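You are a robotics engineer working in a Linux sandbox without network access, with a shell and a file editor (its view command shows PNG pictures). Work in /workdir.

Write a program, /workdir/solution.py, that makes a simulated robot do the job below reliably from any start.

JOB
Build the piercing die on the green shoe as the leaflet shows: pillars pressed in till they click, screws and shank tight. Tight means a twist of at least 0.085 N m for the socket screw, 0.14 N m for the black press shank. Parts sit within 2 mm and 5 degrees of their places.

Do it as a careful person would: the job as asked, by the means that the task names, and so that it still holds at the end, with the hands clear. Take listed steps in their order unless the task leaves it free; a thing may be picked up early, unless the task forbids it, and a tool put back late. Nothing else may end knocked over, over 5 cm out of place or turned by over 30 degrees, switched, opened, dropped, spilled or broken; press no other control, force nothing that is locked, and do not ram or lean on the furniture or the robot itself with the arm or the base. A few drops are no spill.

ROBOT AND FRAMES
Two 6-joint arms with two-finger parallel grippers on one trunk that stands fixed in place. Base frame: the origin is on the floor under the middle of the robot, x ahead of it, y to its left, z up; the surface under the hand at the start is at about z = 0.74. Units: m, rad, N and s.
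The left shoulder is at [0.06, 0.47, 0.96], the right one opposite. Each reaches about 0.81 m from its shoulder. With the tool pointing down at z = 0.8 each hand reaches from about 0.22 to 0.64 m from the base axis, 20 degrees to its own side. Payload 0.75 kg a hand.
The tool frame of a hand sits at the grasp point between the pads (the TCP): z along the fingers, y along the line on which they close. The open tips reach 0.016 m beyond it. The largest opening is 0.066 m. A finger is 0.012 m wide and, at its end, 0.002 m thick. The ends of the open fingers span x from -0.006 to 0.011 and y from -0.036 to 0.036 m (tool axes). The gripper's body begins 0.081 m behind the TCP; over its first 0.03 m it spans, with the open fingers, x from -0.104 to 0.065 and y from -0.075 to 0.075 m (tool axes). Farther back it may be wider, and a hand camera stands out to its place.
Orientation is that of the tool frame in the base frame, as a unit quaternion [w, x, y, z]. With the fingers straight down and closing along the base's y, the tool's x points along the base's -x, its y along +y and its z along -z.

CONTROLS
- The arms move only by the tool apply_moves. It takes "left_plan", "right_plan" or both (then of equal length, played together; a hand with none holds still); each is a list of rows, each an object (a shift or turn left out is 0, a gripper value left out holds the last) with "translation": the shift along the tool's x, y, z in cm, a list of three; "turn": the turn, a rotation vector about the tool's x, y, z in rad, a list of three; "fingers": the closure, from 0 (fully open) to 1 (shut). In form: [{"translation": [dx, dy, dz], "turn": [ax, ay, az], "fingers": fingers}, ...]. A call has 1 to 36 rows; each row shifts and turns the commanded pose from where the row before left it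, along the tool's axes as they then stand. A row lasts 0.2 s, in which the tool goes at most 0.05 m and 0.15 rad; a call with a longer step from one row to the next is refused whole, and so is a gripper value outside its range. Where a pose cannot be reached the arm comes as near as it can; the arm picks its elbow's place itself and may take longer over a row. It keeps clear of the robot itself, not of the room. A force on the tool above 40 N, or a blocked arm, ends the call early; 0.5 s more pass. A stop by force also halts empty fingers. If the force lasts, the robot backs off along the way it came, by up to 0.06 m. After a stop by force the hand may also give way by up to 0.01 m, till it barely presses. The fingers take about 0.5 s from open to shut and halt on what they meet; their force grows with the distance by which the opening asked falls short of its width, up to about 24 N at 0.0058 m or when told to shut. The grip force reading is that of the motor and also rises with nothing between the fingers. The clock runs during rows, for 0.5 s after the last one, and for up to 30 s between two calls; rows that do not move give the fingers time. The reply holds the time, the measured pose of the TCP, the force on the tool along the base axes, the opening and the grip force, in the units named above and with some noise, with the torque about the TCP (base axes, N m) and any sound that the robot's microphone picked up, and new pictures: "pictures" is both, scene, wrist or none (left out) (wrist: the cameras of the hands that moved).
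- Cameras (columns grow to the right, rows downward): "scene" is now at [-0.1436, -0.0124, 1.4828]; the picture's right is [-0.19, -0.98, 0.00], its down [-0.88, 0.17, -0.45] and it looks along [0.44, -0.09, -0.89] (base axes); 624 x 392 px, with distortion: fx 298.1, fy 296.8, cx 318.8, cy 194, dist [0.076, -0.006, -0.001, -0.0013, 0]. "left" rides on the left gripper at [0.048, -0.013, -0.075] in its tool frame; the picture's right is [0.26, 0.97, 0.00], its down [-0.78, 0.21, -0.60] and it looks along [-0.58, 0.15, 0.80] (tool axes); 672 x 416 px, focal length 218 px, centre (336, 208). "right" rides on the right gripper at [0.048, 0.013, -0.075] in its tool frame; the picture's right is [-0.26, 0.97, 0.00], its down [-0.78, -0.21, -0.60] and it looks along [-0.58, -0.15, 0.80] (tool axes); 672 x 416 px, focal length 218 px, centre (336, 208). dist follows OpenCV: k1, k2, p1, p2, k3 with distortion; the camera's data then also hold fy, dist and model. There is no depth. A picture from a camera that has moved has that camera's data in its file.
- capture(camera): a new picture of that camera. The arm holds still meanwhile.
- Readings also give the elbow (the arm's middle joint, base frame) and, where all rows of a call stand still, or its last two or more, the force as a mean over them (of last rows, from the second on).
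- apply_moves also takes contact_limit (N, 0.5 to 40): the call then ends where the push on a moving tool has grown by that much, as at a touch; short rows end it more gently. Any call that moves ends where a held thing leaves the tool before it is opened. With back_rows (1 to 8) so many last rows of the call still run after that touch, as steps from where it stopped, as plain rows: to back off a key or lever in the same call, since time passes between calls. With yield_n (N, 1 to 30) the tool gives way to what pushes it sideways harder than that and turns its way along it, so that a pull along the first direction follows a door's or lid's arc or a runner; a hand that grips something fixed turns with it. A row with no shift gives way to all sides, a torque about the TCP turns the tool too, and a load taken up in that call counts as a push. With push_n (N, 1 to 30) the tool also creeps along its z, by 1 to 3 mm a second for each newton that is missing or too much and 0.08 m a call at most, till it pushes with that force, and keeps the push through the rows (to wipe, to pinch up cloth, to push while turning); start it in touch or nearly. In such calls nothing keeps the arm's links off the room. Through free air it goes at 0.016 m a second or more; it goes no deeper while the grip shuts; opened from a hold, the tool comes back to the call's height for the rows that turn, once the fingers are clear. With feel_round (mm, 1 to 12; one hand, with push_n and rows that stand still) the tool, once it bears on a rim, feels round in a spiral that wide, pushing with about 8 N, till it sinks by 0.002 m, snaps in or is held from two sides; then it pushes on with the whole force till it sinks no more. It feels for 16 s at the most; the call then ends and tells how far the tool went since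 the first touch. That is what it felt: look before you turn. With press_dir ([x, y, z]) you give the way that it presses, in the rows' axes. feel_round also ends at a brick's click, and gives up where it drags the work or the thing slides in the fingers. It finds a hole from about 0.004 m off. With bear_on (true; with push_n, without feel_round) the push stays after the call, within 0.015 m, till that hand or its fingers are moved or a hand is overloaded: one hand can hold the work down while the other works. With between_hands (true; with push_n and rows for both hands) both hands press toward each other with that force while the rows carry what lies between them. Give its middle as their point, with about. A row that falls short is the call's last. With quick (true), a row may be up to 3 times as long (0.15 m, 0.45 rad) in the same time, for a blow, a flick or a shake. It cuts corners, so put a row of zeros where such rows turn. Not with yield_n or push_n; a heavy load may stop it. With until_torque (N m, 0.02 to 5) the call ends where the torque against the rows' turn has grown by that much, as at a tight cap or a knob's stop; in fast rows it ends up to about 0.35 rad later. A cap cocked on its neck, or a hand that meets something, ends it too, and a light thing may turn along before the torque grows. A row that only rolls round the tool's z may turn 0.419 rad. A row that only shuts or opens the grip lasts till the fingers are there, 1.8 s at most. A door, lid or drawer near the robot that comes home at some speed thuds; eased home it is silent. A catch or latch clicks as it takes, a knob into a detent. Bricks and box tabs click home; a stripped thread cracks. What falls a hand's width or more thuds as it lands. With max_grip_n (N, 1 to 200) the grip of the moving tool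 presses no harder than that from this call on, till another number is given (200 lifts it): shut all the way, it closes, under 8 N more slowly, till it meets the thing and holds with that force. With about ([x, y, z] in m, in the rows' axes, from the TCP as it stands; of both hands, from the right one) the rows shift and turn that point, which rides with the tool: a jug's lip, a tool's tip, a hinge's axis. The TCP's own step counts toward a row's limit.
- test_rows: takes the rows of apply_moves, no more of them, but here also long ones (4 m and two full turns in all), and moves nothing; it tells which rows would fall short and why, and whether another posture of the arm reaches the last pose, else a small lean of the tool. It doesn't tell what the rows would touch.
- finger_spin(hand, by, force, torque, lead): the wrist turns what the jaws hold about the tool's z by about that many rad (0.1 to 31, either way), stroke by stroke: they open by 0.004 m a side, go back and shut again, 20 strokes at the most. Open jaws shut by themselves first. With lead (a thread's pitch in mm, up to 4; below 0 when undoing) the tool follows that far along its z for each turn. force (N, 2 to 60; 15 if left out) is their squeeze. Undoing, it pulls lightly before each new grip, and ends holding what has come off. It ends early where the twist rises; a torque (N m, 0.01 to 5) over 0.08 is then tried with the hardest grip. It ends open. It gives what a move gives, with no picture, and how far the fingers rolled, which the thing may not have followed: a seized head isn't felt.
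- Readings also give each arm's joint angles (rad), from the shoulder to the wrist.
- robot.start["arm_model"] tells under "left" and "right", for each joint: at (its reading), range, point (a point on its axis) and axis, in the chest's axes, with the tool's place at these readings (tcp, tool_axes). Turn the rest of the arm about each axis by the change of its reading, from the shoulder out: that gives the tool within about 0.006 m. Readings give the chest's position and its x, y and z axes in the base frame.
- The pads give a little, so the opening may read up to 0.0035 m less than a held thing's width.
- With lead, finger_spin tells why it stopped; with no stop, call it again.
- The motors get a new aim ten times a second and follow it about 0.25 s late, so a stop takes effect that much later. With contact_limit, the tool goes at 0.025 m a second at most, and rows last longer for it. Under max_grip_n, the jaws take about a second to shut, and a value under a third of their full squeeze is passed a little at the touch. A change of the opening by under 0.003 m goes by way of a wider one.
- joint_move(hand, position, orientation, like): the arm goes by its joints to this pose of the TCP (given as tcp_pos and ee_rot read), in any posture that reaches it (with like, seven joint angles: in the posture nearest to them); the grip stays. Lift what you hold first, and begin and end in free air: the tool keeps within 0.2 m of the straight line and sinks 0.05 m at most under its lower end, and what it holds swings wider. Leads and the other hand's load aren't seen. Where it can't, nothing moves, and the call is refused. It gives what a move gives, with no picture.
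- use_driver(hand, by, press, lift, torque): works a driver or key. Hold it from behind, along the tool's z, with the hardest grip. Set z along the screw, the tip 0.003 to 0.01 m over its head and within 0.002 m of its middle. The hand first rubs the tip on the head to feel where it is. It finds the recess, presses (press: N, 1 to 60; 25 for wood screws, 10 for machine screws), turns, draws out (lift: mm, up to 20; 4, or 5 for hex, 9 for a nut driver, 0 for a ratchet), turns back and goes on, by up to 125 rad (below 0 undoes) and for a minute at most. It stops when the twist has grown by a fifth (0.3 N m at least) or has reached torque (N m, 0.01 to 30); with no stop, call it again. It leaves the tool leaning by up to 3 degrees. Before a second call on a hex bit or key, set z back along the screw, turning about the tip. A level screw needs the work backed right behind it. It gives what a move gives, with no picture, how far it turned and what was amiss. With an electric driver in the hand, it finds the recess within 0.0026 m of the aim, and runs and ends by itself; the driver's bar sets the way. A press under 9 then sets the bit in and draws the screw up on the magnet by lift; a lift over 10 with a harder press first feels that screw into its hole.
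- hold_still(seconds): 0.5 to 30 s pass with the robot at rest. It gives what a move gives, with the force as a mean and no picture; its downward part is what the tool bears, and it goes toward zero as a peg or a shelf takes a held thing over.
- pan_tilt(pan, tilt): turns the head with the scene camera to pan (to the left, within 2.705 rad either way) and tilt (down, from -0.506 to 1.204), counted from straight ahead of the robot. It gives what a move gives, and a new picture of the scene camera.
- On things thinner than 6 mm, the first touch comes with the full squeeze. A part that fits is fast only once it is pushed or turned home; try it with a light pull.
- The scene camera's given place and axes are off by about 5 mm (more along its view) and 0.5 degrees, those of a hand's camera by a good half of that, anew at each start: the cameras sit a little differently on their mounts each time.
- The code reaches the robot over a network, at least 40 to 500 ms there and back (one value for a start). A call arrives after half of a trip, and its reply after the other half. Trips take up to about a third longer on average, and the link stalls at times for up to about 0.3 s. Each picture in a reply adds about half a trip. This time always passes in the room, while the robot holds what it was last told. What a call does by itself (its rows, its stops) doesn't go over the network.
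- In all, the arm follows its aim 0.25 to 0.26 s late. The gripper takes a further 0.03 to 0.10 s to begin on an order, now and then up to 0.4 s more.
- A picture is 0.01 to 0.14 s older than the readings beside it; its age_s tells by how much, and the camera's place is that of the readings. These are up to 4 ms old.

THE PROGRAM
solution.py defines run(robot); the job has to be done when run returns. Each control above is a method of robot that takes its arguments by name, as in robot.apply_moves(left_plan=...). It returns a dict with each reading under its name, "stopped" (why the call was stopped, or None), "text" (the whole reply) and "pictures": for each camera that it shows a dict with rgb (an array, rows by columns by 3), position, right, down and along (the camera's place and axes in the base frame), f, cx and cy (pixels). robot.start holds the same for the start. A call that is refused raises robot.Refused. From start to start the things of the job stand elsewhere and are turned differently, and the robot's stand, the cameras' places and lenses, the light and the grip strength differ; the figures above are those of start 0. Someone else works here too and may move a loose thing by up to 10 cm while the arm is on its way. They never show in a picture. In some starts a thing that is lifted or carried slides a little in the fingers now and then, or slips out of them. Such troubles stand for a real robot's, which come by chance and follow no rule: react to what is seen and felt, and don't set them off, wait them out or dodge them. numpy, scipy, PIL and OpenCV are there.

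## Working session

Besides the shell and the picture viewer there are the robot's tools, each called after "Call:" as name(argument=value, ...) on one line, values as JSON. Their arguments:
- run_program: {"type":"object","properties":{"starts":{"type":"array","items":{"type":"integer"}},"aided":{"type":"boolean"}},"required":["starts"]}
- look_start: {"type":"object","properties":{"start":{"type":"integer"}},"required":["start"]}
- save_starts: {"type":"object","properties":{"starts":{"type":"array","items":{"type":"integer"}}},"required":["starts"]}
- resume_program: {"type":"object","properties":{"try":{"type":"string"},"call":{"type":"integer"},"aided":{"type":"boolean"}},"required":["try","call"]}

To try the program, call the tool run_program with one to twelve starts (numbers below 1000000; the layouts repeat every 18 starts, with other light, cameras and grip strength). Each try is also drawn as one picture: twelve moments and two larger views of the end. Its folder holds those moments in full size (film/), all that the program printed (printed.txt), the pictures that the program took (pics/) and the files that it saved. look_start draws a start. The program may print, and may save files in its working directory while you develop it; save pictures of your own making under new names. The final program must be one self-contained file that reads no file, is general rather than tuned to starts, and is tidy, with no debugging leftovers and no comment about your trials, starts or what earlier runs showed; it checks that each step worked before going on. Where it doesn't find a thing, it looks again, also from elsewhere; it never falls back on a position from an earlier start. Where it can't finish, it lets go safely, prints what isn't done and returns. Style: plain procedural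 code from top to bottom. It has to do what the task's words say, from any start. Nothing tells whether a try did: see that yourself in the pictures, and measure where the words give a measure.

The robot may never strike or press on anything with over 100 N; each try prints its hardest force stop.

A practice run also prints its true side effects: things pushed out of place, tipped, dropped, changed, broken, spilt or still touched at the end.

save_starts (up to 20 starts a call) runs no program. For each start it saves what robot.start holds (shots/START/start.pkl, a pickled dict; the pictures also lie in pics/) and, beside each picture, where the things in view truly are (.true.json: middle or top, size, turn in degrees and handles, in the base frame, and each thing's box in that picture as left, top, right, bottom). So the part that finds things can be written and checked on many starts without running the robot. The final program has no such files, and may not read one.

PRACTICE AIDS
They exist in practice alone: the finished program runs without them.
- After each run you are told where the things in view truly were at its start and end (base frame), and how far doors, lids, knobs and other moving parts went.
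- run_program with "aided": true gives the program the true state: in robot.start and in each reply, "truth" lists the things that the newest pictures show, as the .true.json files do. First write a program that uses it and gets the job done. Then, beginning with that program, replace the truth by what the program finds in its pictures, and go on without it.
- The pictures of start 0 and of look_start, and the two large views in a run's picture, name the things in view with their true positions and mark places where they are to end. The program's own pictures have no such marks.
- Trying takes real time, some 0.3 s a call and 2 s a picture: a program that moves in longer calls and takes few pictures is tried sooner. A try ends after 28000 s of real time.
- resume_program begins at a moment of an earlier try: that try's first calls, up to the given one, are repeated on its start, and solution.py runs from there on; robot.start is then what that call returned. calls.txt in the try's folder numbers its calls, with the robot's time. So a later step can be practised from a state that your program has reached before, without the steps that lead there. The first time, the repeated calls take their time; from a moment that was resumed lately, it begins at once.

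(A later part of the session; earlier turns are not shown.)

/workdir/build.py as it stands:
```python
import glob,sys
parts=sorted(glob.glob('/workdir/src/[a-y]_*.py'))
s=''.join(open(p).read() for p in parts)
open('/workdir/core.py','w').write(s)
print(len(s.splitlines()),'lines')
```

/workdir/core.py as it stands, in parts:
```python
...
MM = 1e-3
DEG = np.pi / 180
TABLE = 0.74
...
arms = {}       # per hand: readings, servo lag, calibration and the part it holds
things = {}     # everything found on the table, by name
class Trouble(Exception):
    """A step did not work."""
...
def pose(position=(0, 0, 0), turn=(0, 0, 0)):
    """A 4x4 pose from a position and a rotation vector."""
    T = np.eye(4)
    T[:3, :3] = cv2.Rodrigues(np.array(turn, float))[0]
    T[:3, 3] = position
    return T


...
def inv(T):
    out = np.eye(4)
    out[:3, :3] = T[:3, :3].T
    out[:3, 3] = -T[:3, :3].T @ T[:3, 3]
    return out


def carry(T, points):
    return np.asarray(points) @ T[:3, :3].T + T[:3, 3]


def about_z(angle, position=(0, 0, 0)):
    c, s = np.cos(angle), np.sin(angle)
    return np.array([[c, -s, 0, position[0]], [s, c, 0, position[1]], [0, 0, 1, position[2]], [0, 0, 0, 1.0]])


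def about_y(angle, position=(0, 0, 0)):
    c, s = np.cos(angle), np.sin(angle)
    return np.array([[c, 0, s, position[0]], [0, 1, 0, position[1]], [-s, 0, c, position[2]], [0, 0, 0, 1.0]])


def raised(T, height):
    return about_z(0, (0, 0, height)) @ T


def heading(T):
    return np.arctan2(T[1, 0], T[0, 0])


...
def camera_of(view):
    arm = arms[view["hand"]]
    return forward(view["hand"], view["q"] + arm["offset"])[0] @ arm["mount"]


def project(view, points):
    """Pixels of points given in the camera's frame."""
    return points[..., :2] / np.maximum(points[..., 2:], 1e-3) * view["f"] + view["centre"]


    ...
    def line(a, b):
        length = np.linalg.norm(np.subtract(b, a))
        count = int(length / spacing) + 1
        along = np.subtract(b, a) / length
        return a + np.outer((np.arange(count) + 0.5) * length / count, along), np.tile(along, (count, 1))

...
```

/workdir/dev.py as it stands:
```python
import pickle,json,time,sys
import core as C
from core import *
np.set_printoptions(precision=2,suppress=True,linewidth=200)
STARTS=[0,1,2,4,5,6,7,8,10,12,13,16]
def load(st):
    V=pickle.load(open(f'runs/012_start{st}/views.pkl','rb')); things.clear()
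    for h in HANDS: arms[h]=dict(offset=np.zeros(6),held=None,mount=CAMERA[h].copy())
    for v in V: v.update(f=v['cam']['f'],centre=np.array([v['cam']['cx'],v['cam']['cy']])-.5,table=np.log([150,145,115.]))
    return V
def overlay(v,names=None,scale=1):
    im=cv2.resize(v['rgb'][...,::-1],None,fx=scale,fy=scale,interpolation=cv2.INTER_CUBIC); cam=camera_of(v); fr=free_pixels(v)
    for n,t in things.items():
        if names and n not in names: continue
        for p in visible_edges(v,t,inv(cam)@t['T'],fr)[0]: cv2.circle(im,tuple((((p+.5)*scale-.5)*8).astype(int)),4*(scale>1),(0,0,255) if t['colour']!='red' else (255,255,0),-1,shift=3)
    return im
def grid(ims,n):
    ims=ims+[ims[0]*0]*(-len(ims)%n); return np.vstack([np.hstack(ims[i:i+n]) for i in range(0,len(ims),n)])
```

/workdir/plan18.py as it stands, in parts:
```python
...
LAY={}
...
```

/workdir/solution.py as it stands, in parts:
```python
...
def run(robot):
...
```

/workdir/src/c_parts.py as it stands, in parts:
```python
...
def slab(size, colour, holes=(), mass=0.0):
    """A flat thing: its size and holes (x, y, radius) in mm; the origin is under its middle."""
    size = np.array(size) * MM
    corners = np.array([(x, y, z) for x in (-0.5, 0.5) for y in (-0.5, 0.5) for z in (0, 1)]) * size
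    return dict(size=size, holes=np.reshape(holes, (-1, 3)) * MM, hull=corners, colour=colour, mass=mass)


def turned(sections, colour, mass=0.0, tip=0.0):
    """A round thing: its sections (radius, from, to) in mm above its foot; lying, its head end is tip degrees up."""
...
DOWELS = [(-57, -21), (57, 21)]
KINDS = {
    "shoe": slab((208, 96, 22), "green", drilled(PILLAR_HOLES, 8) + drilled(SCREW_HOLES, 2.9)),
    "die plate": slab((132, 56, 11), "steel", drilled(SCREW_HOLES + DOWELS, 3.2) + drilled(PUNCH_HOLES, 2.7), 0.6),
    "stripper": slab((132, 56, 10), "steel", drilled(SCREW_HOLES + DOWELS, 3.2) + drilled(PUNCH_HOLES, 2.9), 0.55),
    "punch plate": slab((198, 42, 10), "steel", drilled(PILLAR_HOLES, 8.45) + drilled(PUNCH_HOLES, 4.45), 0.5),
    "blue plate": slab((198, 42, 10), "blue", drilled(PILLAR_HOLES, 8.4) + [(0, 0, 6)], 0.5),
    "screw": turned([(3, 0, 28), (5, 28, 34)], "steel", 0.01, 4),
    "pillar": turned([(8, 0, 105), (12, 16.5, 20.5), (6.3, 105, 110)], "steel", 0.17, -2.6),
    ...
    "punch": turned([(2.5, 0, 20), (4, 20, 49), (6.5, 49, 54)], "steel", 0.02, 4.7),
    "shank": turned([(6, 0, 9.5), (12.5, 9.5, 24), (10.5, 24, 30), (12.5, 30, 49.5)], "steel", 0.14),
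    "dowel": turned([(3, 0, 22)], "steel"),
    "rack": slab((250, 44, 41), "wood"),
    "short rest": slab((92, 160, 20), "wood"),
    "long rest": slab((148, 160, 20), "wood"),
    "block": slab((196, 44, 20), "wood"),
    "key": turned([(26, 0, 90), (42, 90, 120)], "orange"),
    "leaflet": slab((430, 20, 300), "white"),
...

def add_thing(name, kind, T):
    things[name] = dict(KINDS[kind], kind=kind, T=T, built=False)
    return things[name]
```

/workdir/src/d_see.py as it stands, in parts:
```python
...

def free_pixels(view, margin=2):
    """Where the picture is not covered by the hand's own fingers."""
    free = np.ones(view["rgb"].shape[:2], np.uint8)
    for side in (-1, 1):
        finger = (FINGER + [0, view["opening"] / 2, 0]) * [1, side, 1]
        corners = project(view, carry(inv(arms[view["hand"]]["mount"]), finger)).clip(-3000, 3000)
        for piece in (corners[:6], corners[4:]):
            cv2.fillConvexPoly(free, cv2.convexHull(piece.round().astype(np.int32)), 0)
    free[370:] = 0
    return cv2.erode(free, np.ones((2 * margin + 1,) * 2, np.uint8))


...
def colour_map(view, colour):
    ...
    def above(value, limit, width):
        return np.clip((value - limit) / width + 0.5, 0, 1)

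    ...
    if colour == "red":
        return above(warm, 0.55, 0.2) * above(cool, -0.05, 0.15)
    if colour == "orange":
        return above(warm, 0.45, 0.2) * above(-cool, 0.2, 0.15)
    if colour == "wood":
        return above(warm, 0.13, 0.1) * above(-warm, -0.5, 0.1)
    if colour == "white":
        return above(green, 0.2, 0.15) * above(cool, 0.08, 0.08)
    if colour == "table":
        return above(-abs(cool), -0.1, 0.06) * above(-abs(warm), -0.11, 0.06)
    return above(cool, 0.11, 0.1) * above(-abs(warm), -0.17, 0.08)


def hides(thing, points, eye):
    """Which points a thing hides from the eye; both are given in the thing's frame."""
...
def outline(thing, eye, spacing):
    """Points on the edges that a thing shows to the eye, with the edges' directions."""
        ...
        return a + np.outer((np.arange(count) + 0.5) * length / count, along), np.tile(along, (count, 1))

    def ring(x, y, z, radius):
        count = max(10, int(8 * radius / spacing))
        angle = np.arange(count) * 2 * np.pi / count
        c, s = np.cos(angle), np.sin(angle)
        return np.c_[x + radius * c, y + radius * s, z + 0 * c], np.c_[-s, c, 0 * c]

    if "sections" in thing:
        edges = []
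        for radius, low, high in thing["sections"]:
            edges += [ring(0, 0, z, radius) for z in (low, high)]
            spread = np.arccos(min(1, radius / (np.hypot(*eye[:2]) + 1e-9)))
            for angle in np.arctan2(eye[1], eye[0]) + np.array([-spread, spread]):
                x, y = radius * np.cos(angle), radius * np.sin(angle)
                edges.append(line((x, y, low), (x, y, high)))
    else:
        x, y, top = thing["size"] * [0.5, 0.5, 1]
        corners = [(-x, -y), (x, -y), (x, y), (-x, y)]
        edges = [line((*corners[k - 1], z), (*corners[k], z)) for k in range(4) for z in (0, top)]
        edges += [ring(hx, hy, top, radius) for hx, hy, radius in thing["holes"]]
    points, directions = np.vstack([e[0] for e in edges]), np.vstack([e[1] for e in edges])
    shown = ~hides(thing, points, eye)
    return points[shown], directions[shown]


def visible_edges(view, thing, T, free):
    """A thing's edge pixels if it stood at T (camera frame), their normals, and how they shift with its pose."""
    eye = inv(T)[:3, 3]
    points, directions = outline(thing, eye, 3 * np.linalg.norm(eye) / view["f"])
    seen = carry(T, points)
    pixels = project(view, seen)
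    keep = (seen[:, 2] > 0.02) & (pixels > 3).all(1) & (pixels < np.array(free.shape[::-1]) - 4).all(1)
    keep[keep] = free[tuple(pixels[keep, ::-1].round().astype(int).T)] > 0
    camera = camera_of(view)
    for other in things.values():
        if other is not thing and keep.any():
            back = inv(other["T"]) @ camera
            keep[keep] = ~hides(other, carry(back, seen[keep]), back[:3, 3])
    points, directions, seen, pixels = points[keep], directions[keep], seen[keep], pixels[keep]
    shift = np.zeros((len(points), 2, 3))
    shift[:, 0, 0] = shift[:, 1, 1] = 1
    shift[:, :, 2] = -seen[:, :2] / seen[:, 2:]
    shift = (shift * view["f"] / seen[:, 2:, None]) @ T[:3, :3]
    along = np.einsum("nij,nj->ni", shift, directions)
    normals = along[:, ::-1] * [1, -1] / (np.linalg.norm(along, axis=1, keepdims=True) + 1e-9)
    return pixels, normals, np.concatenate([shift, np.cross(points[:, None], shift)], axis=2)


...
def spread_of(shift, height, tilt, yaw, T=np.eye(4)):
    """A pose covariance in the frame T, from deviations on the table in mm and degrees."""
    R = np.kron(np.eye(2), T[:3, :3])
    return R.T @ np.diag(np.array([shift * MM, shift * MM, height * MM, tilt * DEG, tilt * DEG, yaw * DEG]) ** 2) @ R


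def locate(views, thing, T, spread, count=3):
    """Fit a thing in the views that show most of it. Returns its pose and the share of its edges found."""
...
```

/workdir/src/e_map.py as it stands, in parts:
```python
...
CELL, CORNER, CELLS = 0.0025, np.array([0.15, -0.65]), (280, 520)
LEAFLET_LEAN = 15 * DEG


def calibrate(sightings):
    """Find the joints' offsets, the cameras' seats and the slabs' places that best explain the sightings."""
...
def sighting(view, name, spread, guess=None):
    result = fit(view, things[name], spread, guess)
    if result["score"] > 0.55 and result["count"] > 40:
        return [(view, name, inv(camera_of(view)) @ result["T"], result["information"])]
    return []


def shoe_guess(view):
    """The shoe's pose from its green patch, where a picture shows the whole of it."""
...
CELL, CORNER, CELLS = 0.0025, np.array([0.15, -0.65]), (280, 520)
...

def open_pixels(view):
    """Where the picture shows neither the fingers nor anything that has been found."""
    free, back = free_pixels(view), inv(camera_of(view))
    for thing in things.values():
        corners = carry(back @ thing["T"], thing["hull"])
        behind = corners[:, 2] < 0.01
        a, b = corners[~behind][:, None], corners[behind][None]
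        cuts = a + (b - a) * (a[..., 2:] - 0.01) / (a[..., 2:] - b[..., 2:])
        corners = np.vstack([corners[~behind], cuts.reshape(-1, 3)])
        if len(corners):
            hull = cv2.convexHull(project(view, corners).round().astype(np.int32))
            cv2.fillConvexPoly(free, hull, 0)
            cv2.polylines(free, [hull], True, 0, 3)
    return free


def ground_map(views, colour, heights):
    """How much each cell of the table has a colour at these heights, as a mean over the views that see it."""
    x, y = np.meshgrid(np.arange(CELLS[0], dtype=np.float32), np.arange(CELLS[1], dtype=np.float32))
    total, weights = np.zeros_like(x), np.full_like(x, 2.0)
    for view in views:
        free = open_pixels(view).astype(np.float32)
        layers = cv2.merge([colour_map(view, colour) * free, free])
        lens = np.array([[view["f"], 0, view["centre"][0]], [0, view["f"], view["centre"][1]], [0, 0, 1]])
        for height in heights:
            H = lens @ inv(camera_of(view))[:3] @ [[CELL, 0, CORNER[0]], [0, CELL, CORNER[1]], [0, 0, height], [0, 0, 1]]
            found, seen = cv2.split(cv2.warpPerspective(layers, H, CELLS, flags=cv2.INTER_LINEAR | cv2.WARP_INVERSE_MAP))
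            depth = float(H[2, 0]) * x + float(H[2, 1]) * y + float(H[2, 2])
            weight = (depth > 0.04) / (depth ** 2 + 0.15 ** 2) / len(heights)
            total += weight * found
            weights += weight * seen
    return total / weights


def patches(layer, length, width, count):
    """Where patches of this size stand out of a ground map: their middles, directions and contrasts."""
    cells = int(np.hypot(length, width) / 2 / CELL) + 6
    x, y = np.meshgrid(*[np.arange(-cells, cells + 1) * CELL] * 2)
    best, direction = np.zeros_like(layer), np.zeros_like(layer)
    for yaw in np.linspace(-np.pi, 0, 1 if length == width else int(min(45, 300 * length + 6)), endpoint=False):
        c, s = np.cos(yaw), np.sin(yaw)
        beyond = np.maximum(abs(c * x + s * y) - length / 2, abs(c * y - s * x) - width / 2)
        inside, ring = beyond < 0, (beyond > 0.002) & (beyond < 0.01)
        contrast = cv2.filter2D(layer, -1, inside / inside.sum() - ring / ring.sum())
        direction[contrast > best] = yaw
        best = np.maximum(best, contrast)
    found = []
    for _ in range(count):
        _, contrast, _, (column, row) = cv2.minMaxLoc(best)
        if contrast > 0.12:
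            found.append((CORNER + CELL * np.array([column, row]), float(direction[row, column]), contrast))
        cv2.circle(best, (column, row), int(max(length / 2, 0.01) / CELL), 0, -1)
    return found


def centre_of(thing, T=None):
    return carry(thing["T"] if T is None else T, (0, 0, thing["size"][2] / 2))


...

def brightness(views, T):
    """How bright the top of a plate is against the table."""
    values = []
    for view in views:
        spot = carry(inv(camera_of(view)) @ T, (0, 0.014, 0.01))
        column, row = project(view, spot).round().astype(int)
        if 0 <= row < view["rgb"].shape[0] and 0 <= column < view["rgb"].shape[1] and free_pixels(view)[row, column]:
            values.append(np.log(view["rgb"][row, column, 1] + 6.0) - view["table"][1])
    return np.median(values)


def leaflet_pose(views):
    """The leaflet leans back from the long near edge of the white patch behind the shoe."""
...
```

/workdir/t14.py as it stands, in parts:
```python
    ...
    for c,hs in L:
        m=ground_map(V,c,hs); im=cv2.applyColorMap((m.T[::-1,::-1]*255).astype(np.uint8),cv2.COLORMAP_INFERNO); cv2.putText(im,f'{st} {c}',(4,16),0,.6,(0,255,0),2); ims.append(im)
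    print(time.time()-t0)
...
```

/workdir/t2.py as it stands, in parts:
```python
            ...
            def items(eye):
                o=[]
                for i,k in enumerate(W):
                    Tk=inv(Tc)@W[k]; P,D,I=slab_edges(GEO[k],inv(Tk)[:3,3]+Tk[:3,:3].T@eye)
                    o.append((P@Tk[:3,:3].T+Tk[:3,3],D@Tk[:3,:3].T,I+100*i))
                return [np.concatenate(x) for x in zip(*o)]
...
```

View /workdir/v/a.png

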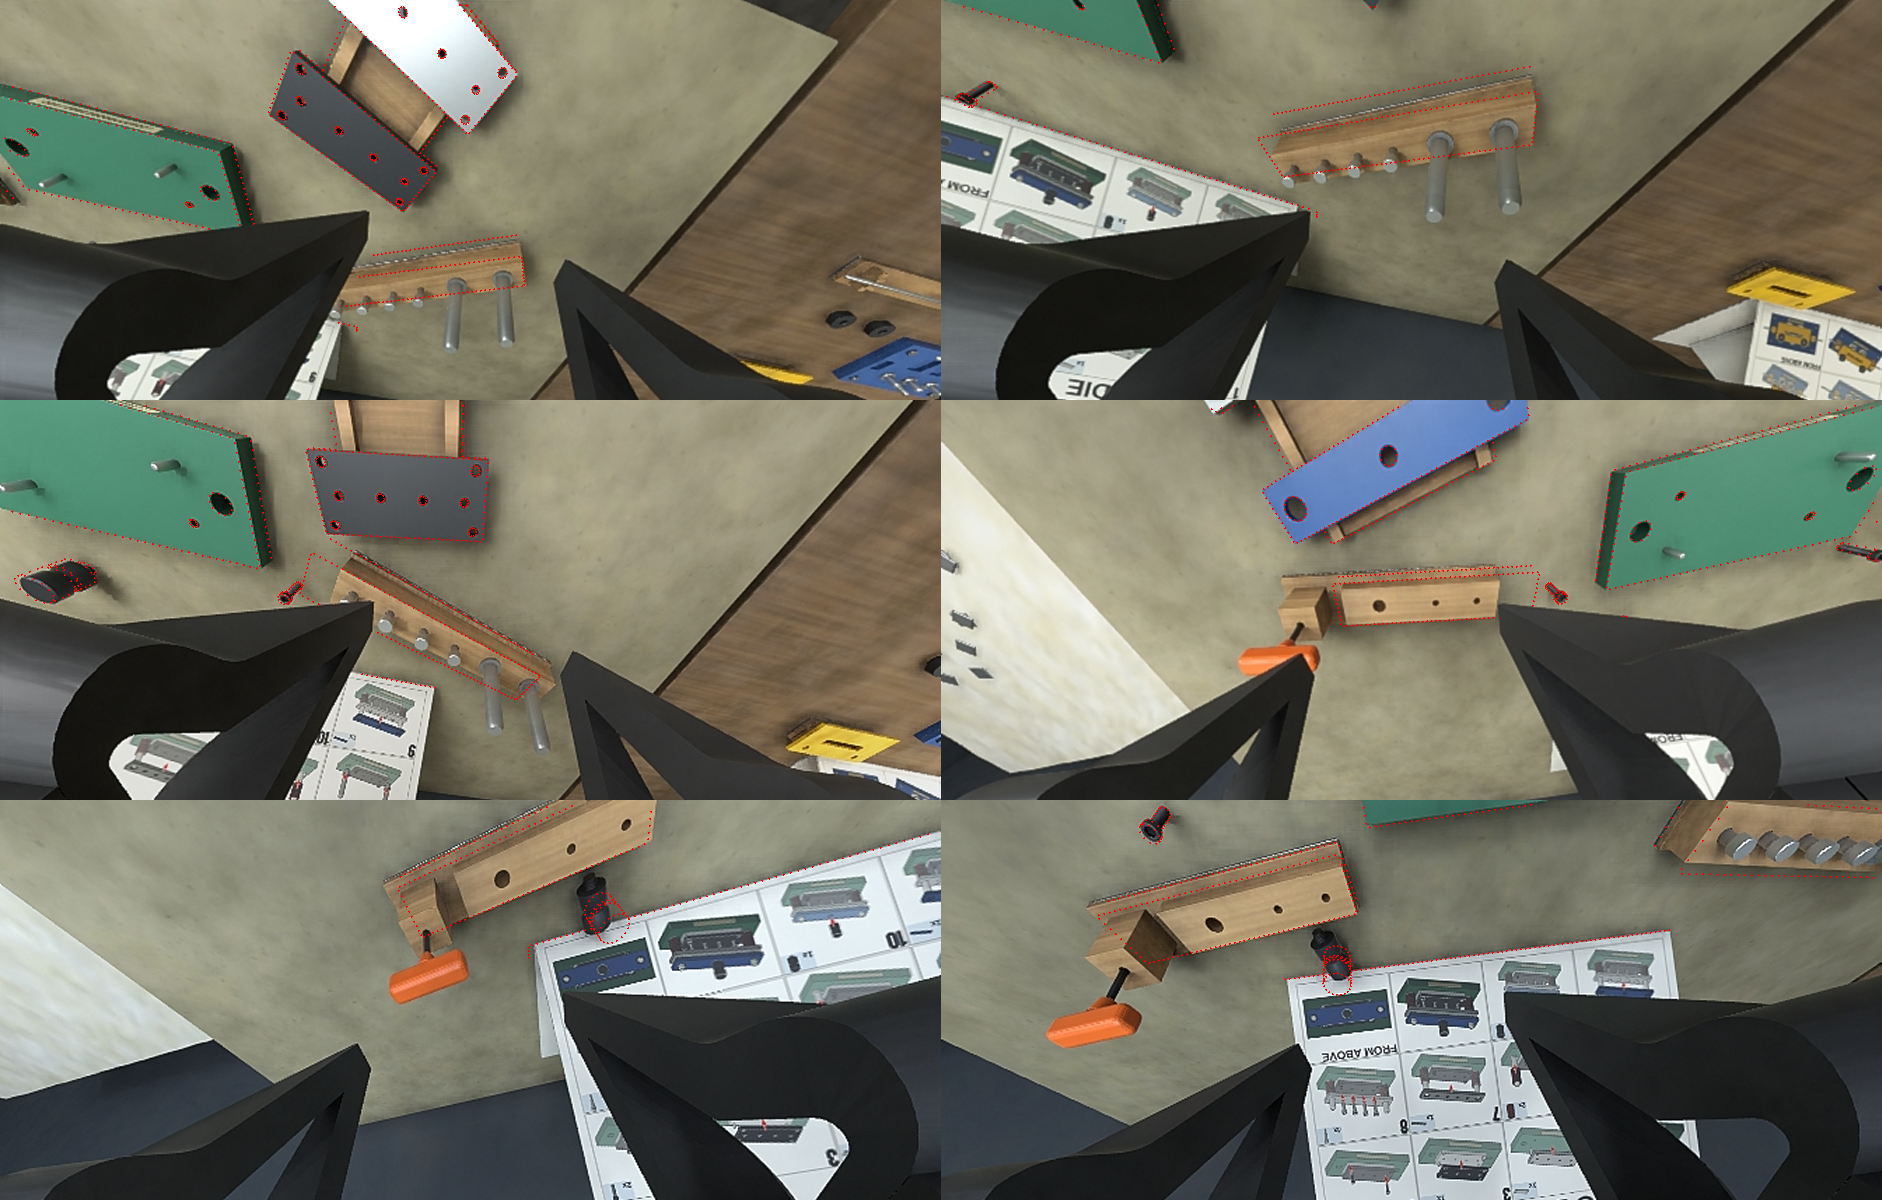

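```bash
cd /workdir; cat > t17.py <<'E'
from dev import *
def rect(V,ks,c,yaw,z,L=.15,W=.05):
    g=np.arange(-L,L,.0005); h=np.arange(-W,W,.0005); P=carry(about_z(yaw*DEG,(*c,z)),np.stack([*np.meshgrid(g,-h),np.zeros((len(h),len(g)))],-1))
    ims=[cv2.remap(V[k]['rgb'][...,::-1],project(V[k],carry(inv(camera_of(V[k])),P)).astype(np.float32),None,cv2.INTER_CUBIC) for k in ks]
    im=np.mean(ims,0).astype(np.uint8)
    for x in range(0,600,20): cv2.line(im,(x,0),(x,14 if x%100==0 else 6),(0,0,255))
    for y in range(0,200,20): cv2.line(im,(0,y),(14 if y%100==0 else 6,y),(0,0,255))
    cv2.putText(im,str(z),(20,190),0,.5,(0,255,255)); return im
ims=[]
V=load(12); a,t=pickle.load(open('v/found12.pkl','rb')); arms.update(a)
for z in (.744,.758,.762,.766,.802,.85): ims.append(rect(V,(15,16),(.543,-.222),-85,z))
V=load(5); a,t=pickle.load(open('v/found5.pkl','rb')); arms.update(a)
for z in (.744,.781,.804): ims.append(rect(V,(3,),(.609,.257),-63,z))
cv2.imwrite('v/a.png',grid(ims,3))
E
rm -f v/a.png; python t17.py
```

```text
(no output)
```

View /workdir/v/a.png

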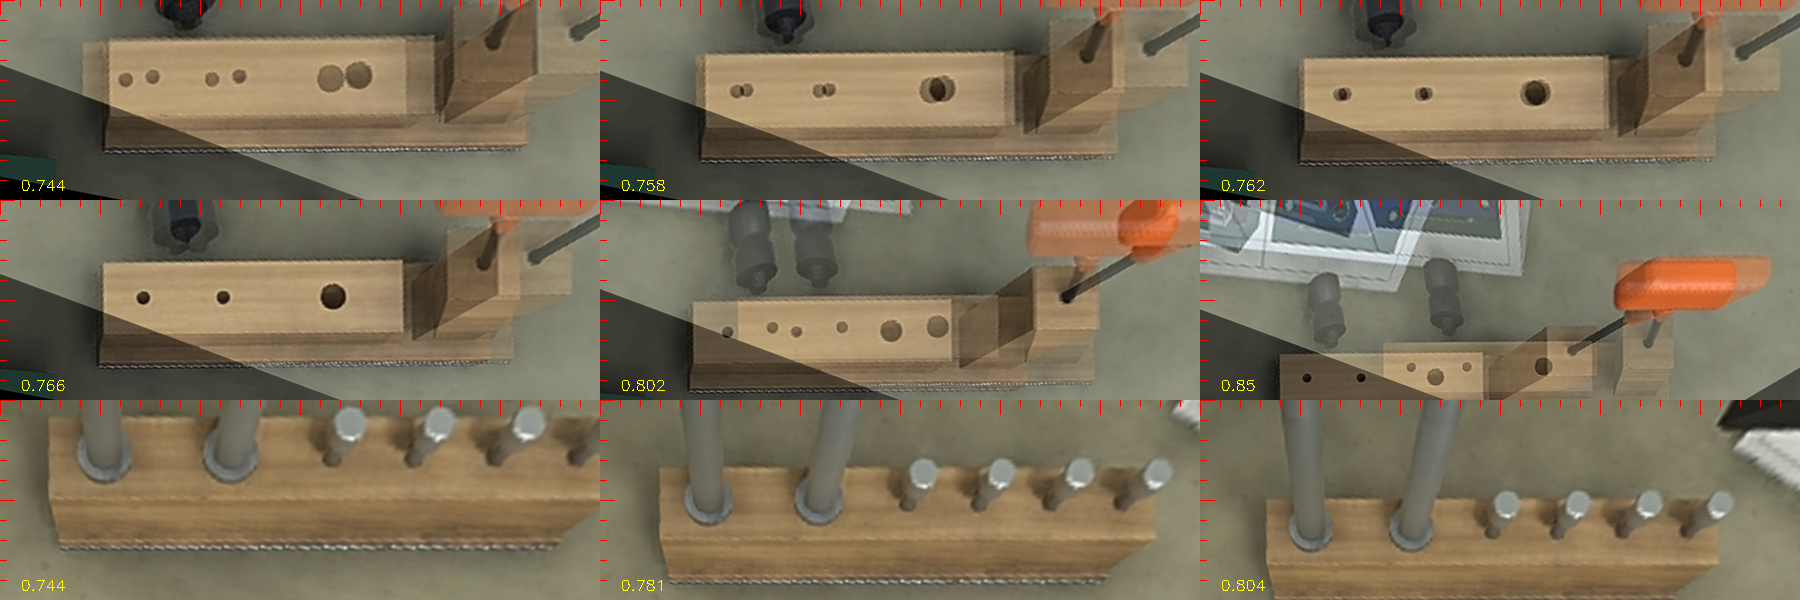

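```bash
cd /workdir; python - <<'E'
s=open('/workdir/src/c_parts.py').read()
s=s.replace('"steel", 0.01','"dark", 0.01')
s=s.replace('[(6, 0, 9.5), (12.5, 9.5, 24), (10.5, 24, 30), (12.5, 30, 49.5)], "steel"','[(6, 0, 9.5), (12.5, 9.5, 49.5)], "dark"')
s=s.replace('slab((250, 44, 41), "wood")','slab((250, 34, 40), "wood")')
s=s.replace('slab((196, 44, 20), "wood")','slab((150, 36, 26), "wood", [(-55, 0, 3.3), (-15, 0, 3.3), (40, 0, 6.3)])')
s=s.replace('turned([(26, 0, 90), (42, 90, 120)], "orange")','turned([(25, 0, 62), (8, 62, 92), (42, 92, 122)], "orange")')
s=s.replace('''def add_thing(name, kind, T):
    things[name] = dict(KINDS[kind], kind=kind, T=T, built=False)
    return things[name]
''','''def kind_of(name):
    return name.rstrip(" 1234")


def add_thing(name, T):
    things[name] = dict(KINDS[kind_of(name)], T=T)


def seat_at(x, y, z):
    return pose(np.array([x, y, z]) * MM)


def join_die(name, seat):
    """From now on this thing moves with the shoe."""
    things[name].update(seat=seat, T=things["shoe"]["T"] @ seat)


def die():
    """The shoe and all that sits on it, as one thing."""
    return dict(T=things["shoe"]["T"], members=[thing for thing in things.values() if "seat" in thing])


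def move_die(T):
    level = about_z(heading(T), (*T[:2, 3], TABLE))
    for thing in die()["members"]:
        thing["T"] = level @ thing["seat"]


def centre_of(thing):
    return carry(thing["T"], (0, 0, thing["size"][2] / 2))


def lying(thing, middle, yaw):
    """The pose of a round thing that lies on the table with its head toward yaw."""
    T = about_z(yaw, (*middle, 0)) @ about_y(np.pi / 2 - thing["tip"]) @ pose((0, 0, -thing["size"][2] / 2))
    return raised(T, TABLE - carry(T, thing["hull"])[:, 2].min())


def distance(thing, points):
    """About how far points are from a thing's surface; below 0 inside it."""
    p = carry(inv(thing["T"]), points)
    if "sections" not in thing:
        return (abs(p - thing["size"] * [0, 0, 0.5]) - thing["size"] / 2).max(-1)
    out, z = np.hypot(p[..., 0], p[..., 1]), p[..., 2]
    return np.min([np.maximum(out - radius, np.maximum(low - z, z - high)) for radius, low, high in thing["sections"]], 0)
''')
open('/workdir/src/c_parts.py','w').write(s)

s=open('/workdir/src/d_see.py').read()
s=s.replace('''    if colour == "table":''','''    if colour == "dark":
        return above(-green, 0.25, 0.3) * above(cool, 0.08, 0.1) * above(-abs(warm), -0.22, 0.1)
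    if colour == "table":''')
s=s.replace('''    if "sections" in thing:
        edges = []
        for radius''','''    members = thing.get("members", [dict(thing, seat=np.eye(4))])
    if "members" in thing:
        edges = []
        for member in members:
            points, directions = outline(member, carry(inv(member["seat"]), eye), spacing)
            edges.append((carry(member["seat"], points), directions @ member["seat"][:3, :3].T))
    elif "sections" in thing:
        edges = []
        for radius''')
s=s.replace('''    shown = ~hides(thing, points, eye)
    return points[shown], directions[shown]''','''    for member in members:
        back = inv(member["seat"])
        shown = ~hides(member, carry(back, points), carry(back, eye))
        points, directions = points[shown], directions[shown]
    return points, directions''')
s=s.replace('''        if other is not thing and keep.any():''','''        if keep.any() and not any(other is member for member in thing.get("members", [thing])):''')
s=s.replace('''def free_pixels(view, margin=2):
    """Where the picture is not covered by the hand's own fingers."""
    free = np.ones''','''def free_pixels(view, margin=2):
    """Where the picture is not covered by the hand's own fingers."""
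    free = np.ones''')
open('/workdir/src/d_see.py','w').write(s)

s=open('/workdir/src/e_map.py').read()
a=s.index('def centre_of'); b=s.index('def brightness')
s=s[:a]+'''def on_table(point, margin=0.0):
    return cv2.pointPolygonTest(table_top["rim"], (float(point[0]), float(point[1])), True) > margin


def candidates(views, kind, way, floor):
    """Poses in which the pictures show a kind of thing "upright", "lying" or "upside down", with their scores."""
    thing = KINDS[kind]
    length, width, height = thing["size"]
    if "sections" not in thing:
        spots = patches(ground_map(views, thing["colour"], [floor + height]), length, width)
        guesses = [about_z(yaw, (*middle, floor)) for middle, yaw in spots]
    elif way == "lying":
        spots = patches(ground_map(views, thing["colour"], [floor + width / 2]), height, 0.7 * width)
        guesses = [lying(thing, middle, yaw + turn) for middle, yaw in spots for turn in (0, np.pi)]
    else:
        layer = ground_map(views, thing["colour"], floor + height * np.array([0.35, 0.65, 0.9]))
        flip = about_y(np.pi, (0, 0, height)) if way == "upside down" else np.eye(4)
        guesses = [pose((*middle, floor)) @ flip for middle, _ in patches(layer, 0.7 * width, 0.7 * width)]
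    yaw = 2.5 if "sections" not in thing else 6 if way == "lying" else 0.01
    return [locate(views, thing, T, spread_of(2 + 15 * length, 0.7, 0.3, yaw, T)) for T in guesses]


def find(views, names, floor=TABLE):
    """Put those of the named things, all of one shape, on the map that are not on it yet."""
    kind, found = kind_of(names[0]), []
    missing = [name for name in names if name not in things]
    for way, enough in (("upright", 0.68), ("lying", 0.68), ("upside down", 0.5)):
        if missing and (way == "upright" or "sections" in KINDS[kind]):
            found = sorted(found + candidates(views, kind, way, floor), key=lambda entry: -entry[1])
        for T, score in found:
            middle = centre_of(dict(KINDS[kind], T=T))
            if missing and score > enough and all(distance(other, middle) > 0.003 for other in things.values()):
                add_thing(missing.pop(0), T)
    if missing:
        raise Trouble("not seen: " + ", ".join(missing))


'''+s[b:]
s=s.replace('''def patches(layer, length, width, count):
    """Where patches of this size stand out of a ground map: their middles, directions and contrasts."""''','''def patches(layer, length, width):
    """Where on the table patches of this size stand out of a ground map: their middles and directions."""''')
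s=s.replace('''    found = []
    for _ in range(count):
        _, contrast, _, (column, row) = cv2.minMaxLoc(best)
        if contrast > 0.12:
            found.append((CORNER + CELL * np.array([column, row]), float(direction[row, column]), contrast))
        cv2.circle(best, (column, row), int(max(length / 2, 0.01) / CELL), 0, -1)
    return found
''','''    found, least = [], 0.12
    while len(found) < 6:
        _, contrast, _, (column, row) = cv2.minMaxLoc(best)
        if contrast < least:
            break
        middle = CORNER + CELL * np.array([column, row])
        if on_table(middle, 0.01) and distance(things["leaflet"], (*middle, TABLE)) > 0.005:
            found.append((middle, float(direction[row, column])))
            least = max(least, 0.55 * contrast)
        cv2.circle(best, (column, row), int(max(length / 2, 0.018) / CELL), 0, -1)
    return found
''')
s=s.replace('''def open_pixels(view):
    """Where the picture shows neither the fingers nor anything that has been found."""
    free, back = free_pixels(view), inv(camera_of(view))
    for thing in things.values():
''','''def open_pixels(view, colour):
    """Where the picture shows neither the fingers nor anything that has been found."""
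    free, back = free_pixels(view), inv(camera_of(view))
    for name, thing in things.items():
        if name == "leaflet" and colour != "steel":
            continue
''').replace("open_pixels(view).astype","open_pixels(view, colour).astype")
s=s.replace("LEAFLET_LEAN = 15 * DEG\n","LEAFLET_LEAN = 15 * DEG\ntable_top = {}\n")
s+='''def calibrate_on(views, names, spread):
    sightings = [entry for view in views for name in names for entry in sighting(view, name, spread)]
    calibrate(sightings)
    move_die(things["shoe"]["T"])


def map_shoe(views):
    """Find the shoe and get a first calibration from it."""
    sightings = []
    for view in views:
        guess = shoe_guess(view)
        if guess is not None:
            add_thing("shoe", guess)
            sightings += sighting(view, "shoe", spread_of(6, 8, 3, 2))
    if len({view["hand"] for view, *_ in sightings}) < 2 or len(sightings) < 5:
        raise Trouble("the shoe was not seen")
    calibrate(sightings)
    join_die("shoe", np.eye(4))
    for number, (x, y) in enumerate(DOWELS, 1):
        add_thing(f"dowel {number}", np.eye(4))
        join_die(f"dowel {number}", seat_at(x, y, 22))
    calibrate_on(views, ["shoe"], spread_of(2, 2, 0.7, 0.7))


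def map_table(views):
    add_thing("leaflet", leaflet_pose(views))
    bare = cv2.morphologyEx((ground_map(views, "table", [TABLE]) > 0.6).astype(np.uint8), cv2.MORPH_OPEN, np.ones((7, 7)))
    rim = max(cv2.findContours(bare, cv2.RETR_EXTERNAL, cv2.CHAIN_APPROX_NONE)[0], key=cv2.contourArea)
    rim = CORNER + CELL * cv2.convexHull(rim)
    rim[..., 0] = np.minimum(rim[..., 0], things["leaflet"]["T"][0, 3] + 0.08)
    table_top["rim"] = rim.astype(np.float32)


def map_plates(views):
    """Find the four plates on their rests and finish the calibration with them."""
    for names in (["blue plate"], ["punch plate"], ["die plate", "stripper"]):
        find(views, names, TABLE + 0.02)
    poses = sorted((things[name]["T"] for name in ("stripper", "die plate")), key=lambda T: brightness(views, T))
    things["stripper"]["T"], things["die plate"]["T"] = poses
    for name in PLATES:
        things[name]["T"] = about_z(heading(things[name]["T"]), (*things[name]["T"][:2, 3], TABLE + 0.02))
    for spread in (spread_of(3, 2, 0.7, 1), spread_of(1, 1, 0.4, 0.4)):
        calibrate_on(views, ("shoe",) + PLATES, spread)
    for rest, pair in (("short rest", PLATES[:2]), ("long rest", PLATES[2:])):
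        A, B = (things[name]["T"] for name in pair)
        add_thing(rest, about_z(heading(A), (*(A + B)[:2, 3] / 2, TABLE)))


def map_racks(views):
    """Find the rack with its pillars and punches, and the block that the key stands in."""
    find(views, ["rack"])
    ways = []
    for turn in (0, np.pi):
        way = {}
        for name, (along, height) in RACK.items():
            T = things["rack"]["T"] @ about_z(turn) @ seat_at(along, 0, height)
            way[name] = locate(views, KINDS[kind_of(name)], T, spread_of(3, 0.5, 0.3, 0.01))
        ways.append(way)
    for name, (T, score) in max(ways, key=lambda way: sum(score for _, score in way.values())).items():
        if score < 0.35:
            raise Trouble(name + " was not seen in the rack")
        add_thing(name, T)
    find(views, ["block"])
    orange = ground_map(views, "orange", [TABLE + 0.105])
    rows, columns = np.nonzero(orange > 0.7 * orange.max())
    handle = CORNER + CELL * np.array([columns.mean(), rows.mean()])
    ends = [things["block"]["T"] @ seat_at(along, 0, 0) for along in (-107, 107)]
    add_thing("key", min(ends, key=lambda T: np.linalg.norm(T[:2, 3] - handle)))


def map_small_parts(views):
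    for names in SMALL_PARTS:
        find(views, names)


'''
s=s.replace("table_top = {}\n",'''PLATES = ("die plate", "stripper", "punch plate", "blue plate")
SMALL_PARTS = (["spring 1", "spring 2"], ["shank"], ["screw 1", "screw 2"])
RACK = {"pillar 1": (-100, 23.5), "pillar 2": (-45, 23.5),
        "punch 1": (0, 10), "punch 2": (36, 10), "punch 3": (72, 10), "punch 4": (108, 10)}
table_top = {}
''')
open('/workdir/src/e_map.py','w').write(s)
E
python build.py; cat > t15.py <<'E'
from dev import *
from plan18 import LAY
oc=C.candidates; VERB='-v' in sys.argv
def cand(views,kind,way,floor):
    c=oc(views,kind,way,floor)
    if VERB or kind in('rack','block','shank','screw'): print('   ',kind,way,' | '.join('%.0f %.0f s%.2f'%(*(T[:2,3]*1e3),s) for T,s in c))
    return c
C.candidates=cand
for st in [int(a) for a in sys.argv[1:] if a[0]!='-'] or STARTS:
    V=load(st); t0=time.process_time(); add_thing('base',pose((-.01,0,.74))); tt=[]
    try:
        for f in (map_shoe,map_table,map_plates,map_racks,map_small_parts): f(V); tt.append(time.process_time()-t0)
    except Trouble as e: print('TROUBLE',e)
    E={}
    for n,t in things.items():
        k={'punch':'piercing punch','stripper':'stripper','rack':'drilled'}.get(kind_of(n),kind_of(n))
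        d=[centre_of(t)[:2]-x['centre'][:2] for x in LAY[st] if k in x['name']]
        if d: E[n]=min(d,key=np.linalg.norm)*1e3
    m=np.median(list(E.values()),0)
    print(st,np.round(tt,1),m,{n:np.round(e-m).tolist() for n,e in E.items() if np.linalg.norm(e-m)>3.5},table_top['rim'][:,0].min(0),table_top['rim'][:,0].max(0))
    pickle.dump((arms,things,table_top),open(f'v/found{st}.pkl','wb'))
E
(python t15.py 0 1 2 4 5 6 > v/o1.txt &  python t15.py 7 8 10 12 13 16 > v/o2.txt; wait); cat v/o1.txt v/o2.txt
```

```text
945 lines
    rack upright 517 276 s0.67 | 435 -320 s0.38
TROUBLE punch 2 was not seen in the rack
0 [ 6.1  7.6 33.5] [-3.4  -0.32] {'punch 1': [5.0, 11.0]} [ 0.19 -0.63] [0.71 0.58]
    rack upright 561 269 s0.61 | 565 -248 s0.42
    block upright 598 -312 s0.37 | 567 -210 s0.49
TROUBLE not seen: block
1 [ 8.2  9.9 37.5] [-4.4   0.05] {} [ 0.24 -0.63] [0.75 0.58]
    rack upright 551 307 s0.56 | 558 -193 s0.53
TROUBLE punch 3 was not seen in the rack
2 [ 5.3  6.4 31.3] [2.67 0.68] {'punch 1': [-3.0, -18.0], 'punch 2': [3.0, 12.0]} [ 0.24 -0.57] [0.8  0.63]
    rack upright 600 173 s0.58 | 565 -359 s0.46
    block upright 572 -435 s0.42 | 571 -328 s0.80
    shank upright 520 -428 s0.83 | 507 -415 s0.27 | 528 -445 s0.44
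    screw upright 323 -250 s0.77 | 510 -319 s0.78
4 [ 5.3  6.9 33.5 43.7 49.8] [1.94 4.29] {'punch 1': [-2.0, 37.0], 'punch 3': [-1.0, -35.0], 'shank': [4.0, -0.0]} [ 0.24 -0.65] [0.79 0.49]
    rack upright 593 243 s0.42 | 604 -296 s0.51 | 622 -410 s0.28
TROUBLE pillar 1 was not seen in the rack
5 [ 6.5  7.8 33.2] [ 3.81 -4.75] {'punch plate': [-5.0, -0.0]} [ 0.28 -0.65] [0.83 0.52]
    rack upright 502 269 s0.74 | 491 -327 s0.54
    block upright 500 -405 s0.34 | 496 -298 s0.71
    shank upright 214 -278 s0.80 | 470 -198 s0.23
    screw upright 480 118 s0.78 | 474 -200 s0.73
6 [ 5.7  7.3 35.2 46.8 52.6] [-8.58  3.16] {'block': [-8.0, -567.0], 'screw 1': [10.0, 317.0], 'screw 2': [3.0, -1.0]} [ 0.18 -0.65] [0.73 0.53]
    rack upright 502 289 s0.68 | 432 -265 s0.40
    block upright 440 -324 s0.42 | 451 -233 s0.78
    shank upright 488 -22 s0.74
    screw upright 461 -76 s0.69 | 255 -145 s0.39 | 523 -335 s0.81 | 298 -300 s0.36
7 [ 5.5  6.8 30.2 41.3 48.2] [3.7  2.64] {'screw 1': [4.0, -1.0]} [ 0.17 -0.57] [0.7  0.63]
    rack upright 634 392 s0.65 | 611 -99 s0.33
    block upright 626 -77 s0.51 | 628 -139 s0.44 | 699 -188 s0.45
    shank upright 559 -129 s0.76 | 520 -128 s0.26
    screw upright 339 -164 s0.59 | 634 65 s0.72
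    screw lying 769 -421 s0.10 | 801 -434 s0.08 | 821 34 s0.00 | 789 21 s0.00 | 752 -416 s0.11 | 783 -429 s0.12 | 786 -429 s0.20 | 819 -436 s0.15 | 796 -31 s0.00 | 789 -64 s0.00 | 332 -155 s0.27 | 357 -182 s0.34
    screw upside down 339 -164 s0.50
8 [ 6.3  8.  38.8 48.8 60.9] [-0.41 -2.79] {'stripper': [3.0, 1.0], 'punch 1': [-1.0, -7.0], 'punch 2': [-0.0, -7.0], 'punch 3': [0.0, -8.0]} [ 0.28 -0.52] [0.82 0.65]
    rack upright 609 281 s0.71 | 605 -252 s0.37
    block upright 650 -250 s0.89 | 655 -360 s0.37
    shank upright 347 -319 s0.92
    screw upright 477 51 s0.81 | 437 38 s0.81
10 [ 5.3  6.5 32.  41.  46.7] [ 0.72 -2.71] {} [ 0.29 -0.62] [0.85 0.58]
    rack upright 539 266 s0.63 | 537 -239 s0.42
    block upright 548 -295 s0.38 | 513 -185 s0.44
TROUBLE not seen: block
12 [ 6.5  7.9 33. ] [0.94 0.9 ] {} [ 0.19 -0.62] [0.72 0.58]
    rack upright 505 273 s0.73 | 493 -275 s0.33 | 500 146 s0.43
    block upright 505 -332 s0.30 | 511 -236 s0.78
    shank upright 552 29 s0.75
    screw upright 581 -145 s0.69 | 328 -144 s0.49 | 258 322 s0.33 | 660 -229 s0.75 | 274 328 s0.30 | 302 -305 s0.29
13 [ 7.1  8.2 34.3 45.5 52.3] [-1.68 -3.15] {} [ 0.19 -0.62] [0.75 0.58]
    rack upright 595 297 s0.60 | 637 -264 s0.58
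TROUBLE punch 2 was not seen in the rack
16 [ 6.3  8.1 34.9] [-1.82 -2.72] {'punch 1': [-4.0, -11.0]} [ 0.28 -0.62] [0.82 0.57]
```

```bash
cd /workdir; cat > t18.py <<'E'
from dev import *
import cProfile,pstats
V=load(5); add_thing('base',pose((-.01,0,.74)))
def f():
    map_shoe(V); map_table(V); map_plates(V)
cProfile.run('f()','v/prof'); pstats.Stats('v/prof').sort_stats('tottime').print_stats(14)
ims=[]
for st in (1,5,8,12):
    V=load(st); a,t,tt=pickle.load(open(f'v/found{st}.pkl','rb')); arms.update(a); things.update({k:x for k,x in t.items() if kind_of(k) in PLATES+('shoe','leaflet','base','short rest','long rest')})
    for c,hs in (('wood',[.766]),('table',[.766]),('steel',[.803])):
        m=ground_map(V,c,hs); im=cv2.applyColorMap((m.T[::-1,::-1]*255).astype(np.uint8),cv2.COLORMAP_INFERNO); cv2.putText(im,f'{st} {c}',(4,16),0,.6,(0,255,0),2); ims.append(im[:190])
cv2.imwrite('v/a.png',grid(ims,3))
E
rm -f v/a.png; python t18.py | tail -20 | cut -c1-150
```

```text
   Ordered by: internal time
   List reduced from 528 to 14 due to restriction <14>

   ncalls  tottime  percall  cumtime  percall filename:lineno(function)
      160    2.219    0.014    4.109    0.026 /workdir/core.py:495(search_edges)
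      135    2.172    0.016    2.172    0.016 {filter2D}
     4091    1.178    0.000    1.178    0.000 {GaussianBlur}
      144    1.168    0.008    2.678    0.019 /workdir/core.py:373(colour_map)
      203    0.901    0.004    2.059    0.010 /workdir/core.py:490(gradients)
      264    0.683    0.003    0.683    0.003 {split}
     4872    0.640    0.000    0.640    0.000 {remap}
     8683    0.635    0.000    1.412    0.000 /workdir/core.py:407(hides)
      120    0.625    0.005    0.625    0.005 {warpPerspective}
    37010    0.588    0.000    0.588    0.000 {method 'astype' of 'numpy.ndarray' objects}
    45226    0.579    0.000    0.579    0.000 {method 'reduce' of 'numpy.ufunc' objects}
     1196    0.534    0.000    5.110    0.004 /workdir/core.py:467(visible_edges)
      812    0.501    0.001    1.323    0.002 /workdir/core.py:525(nearest_edges)
```

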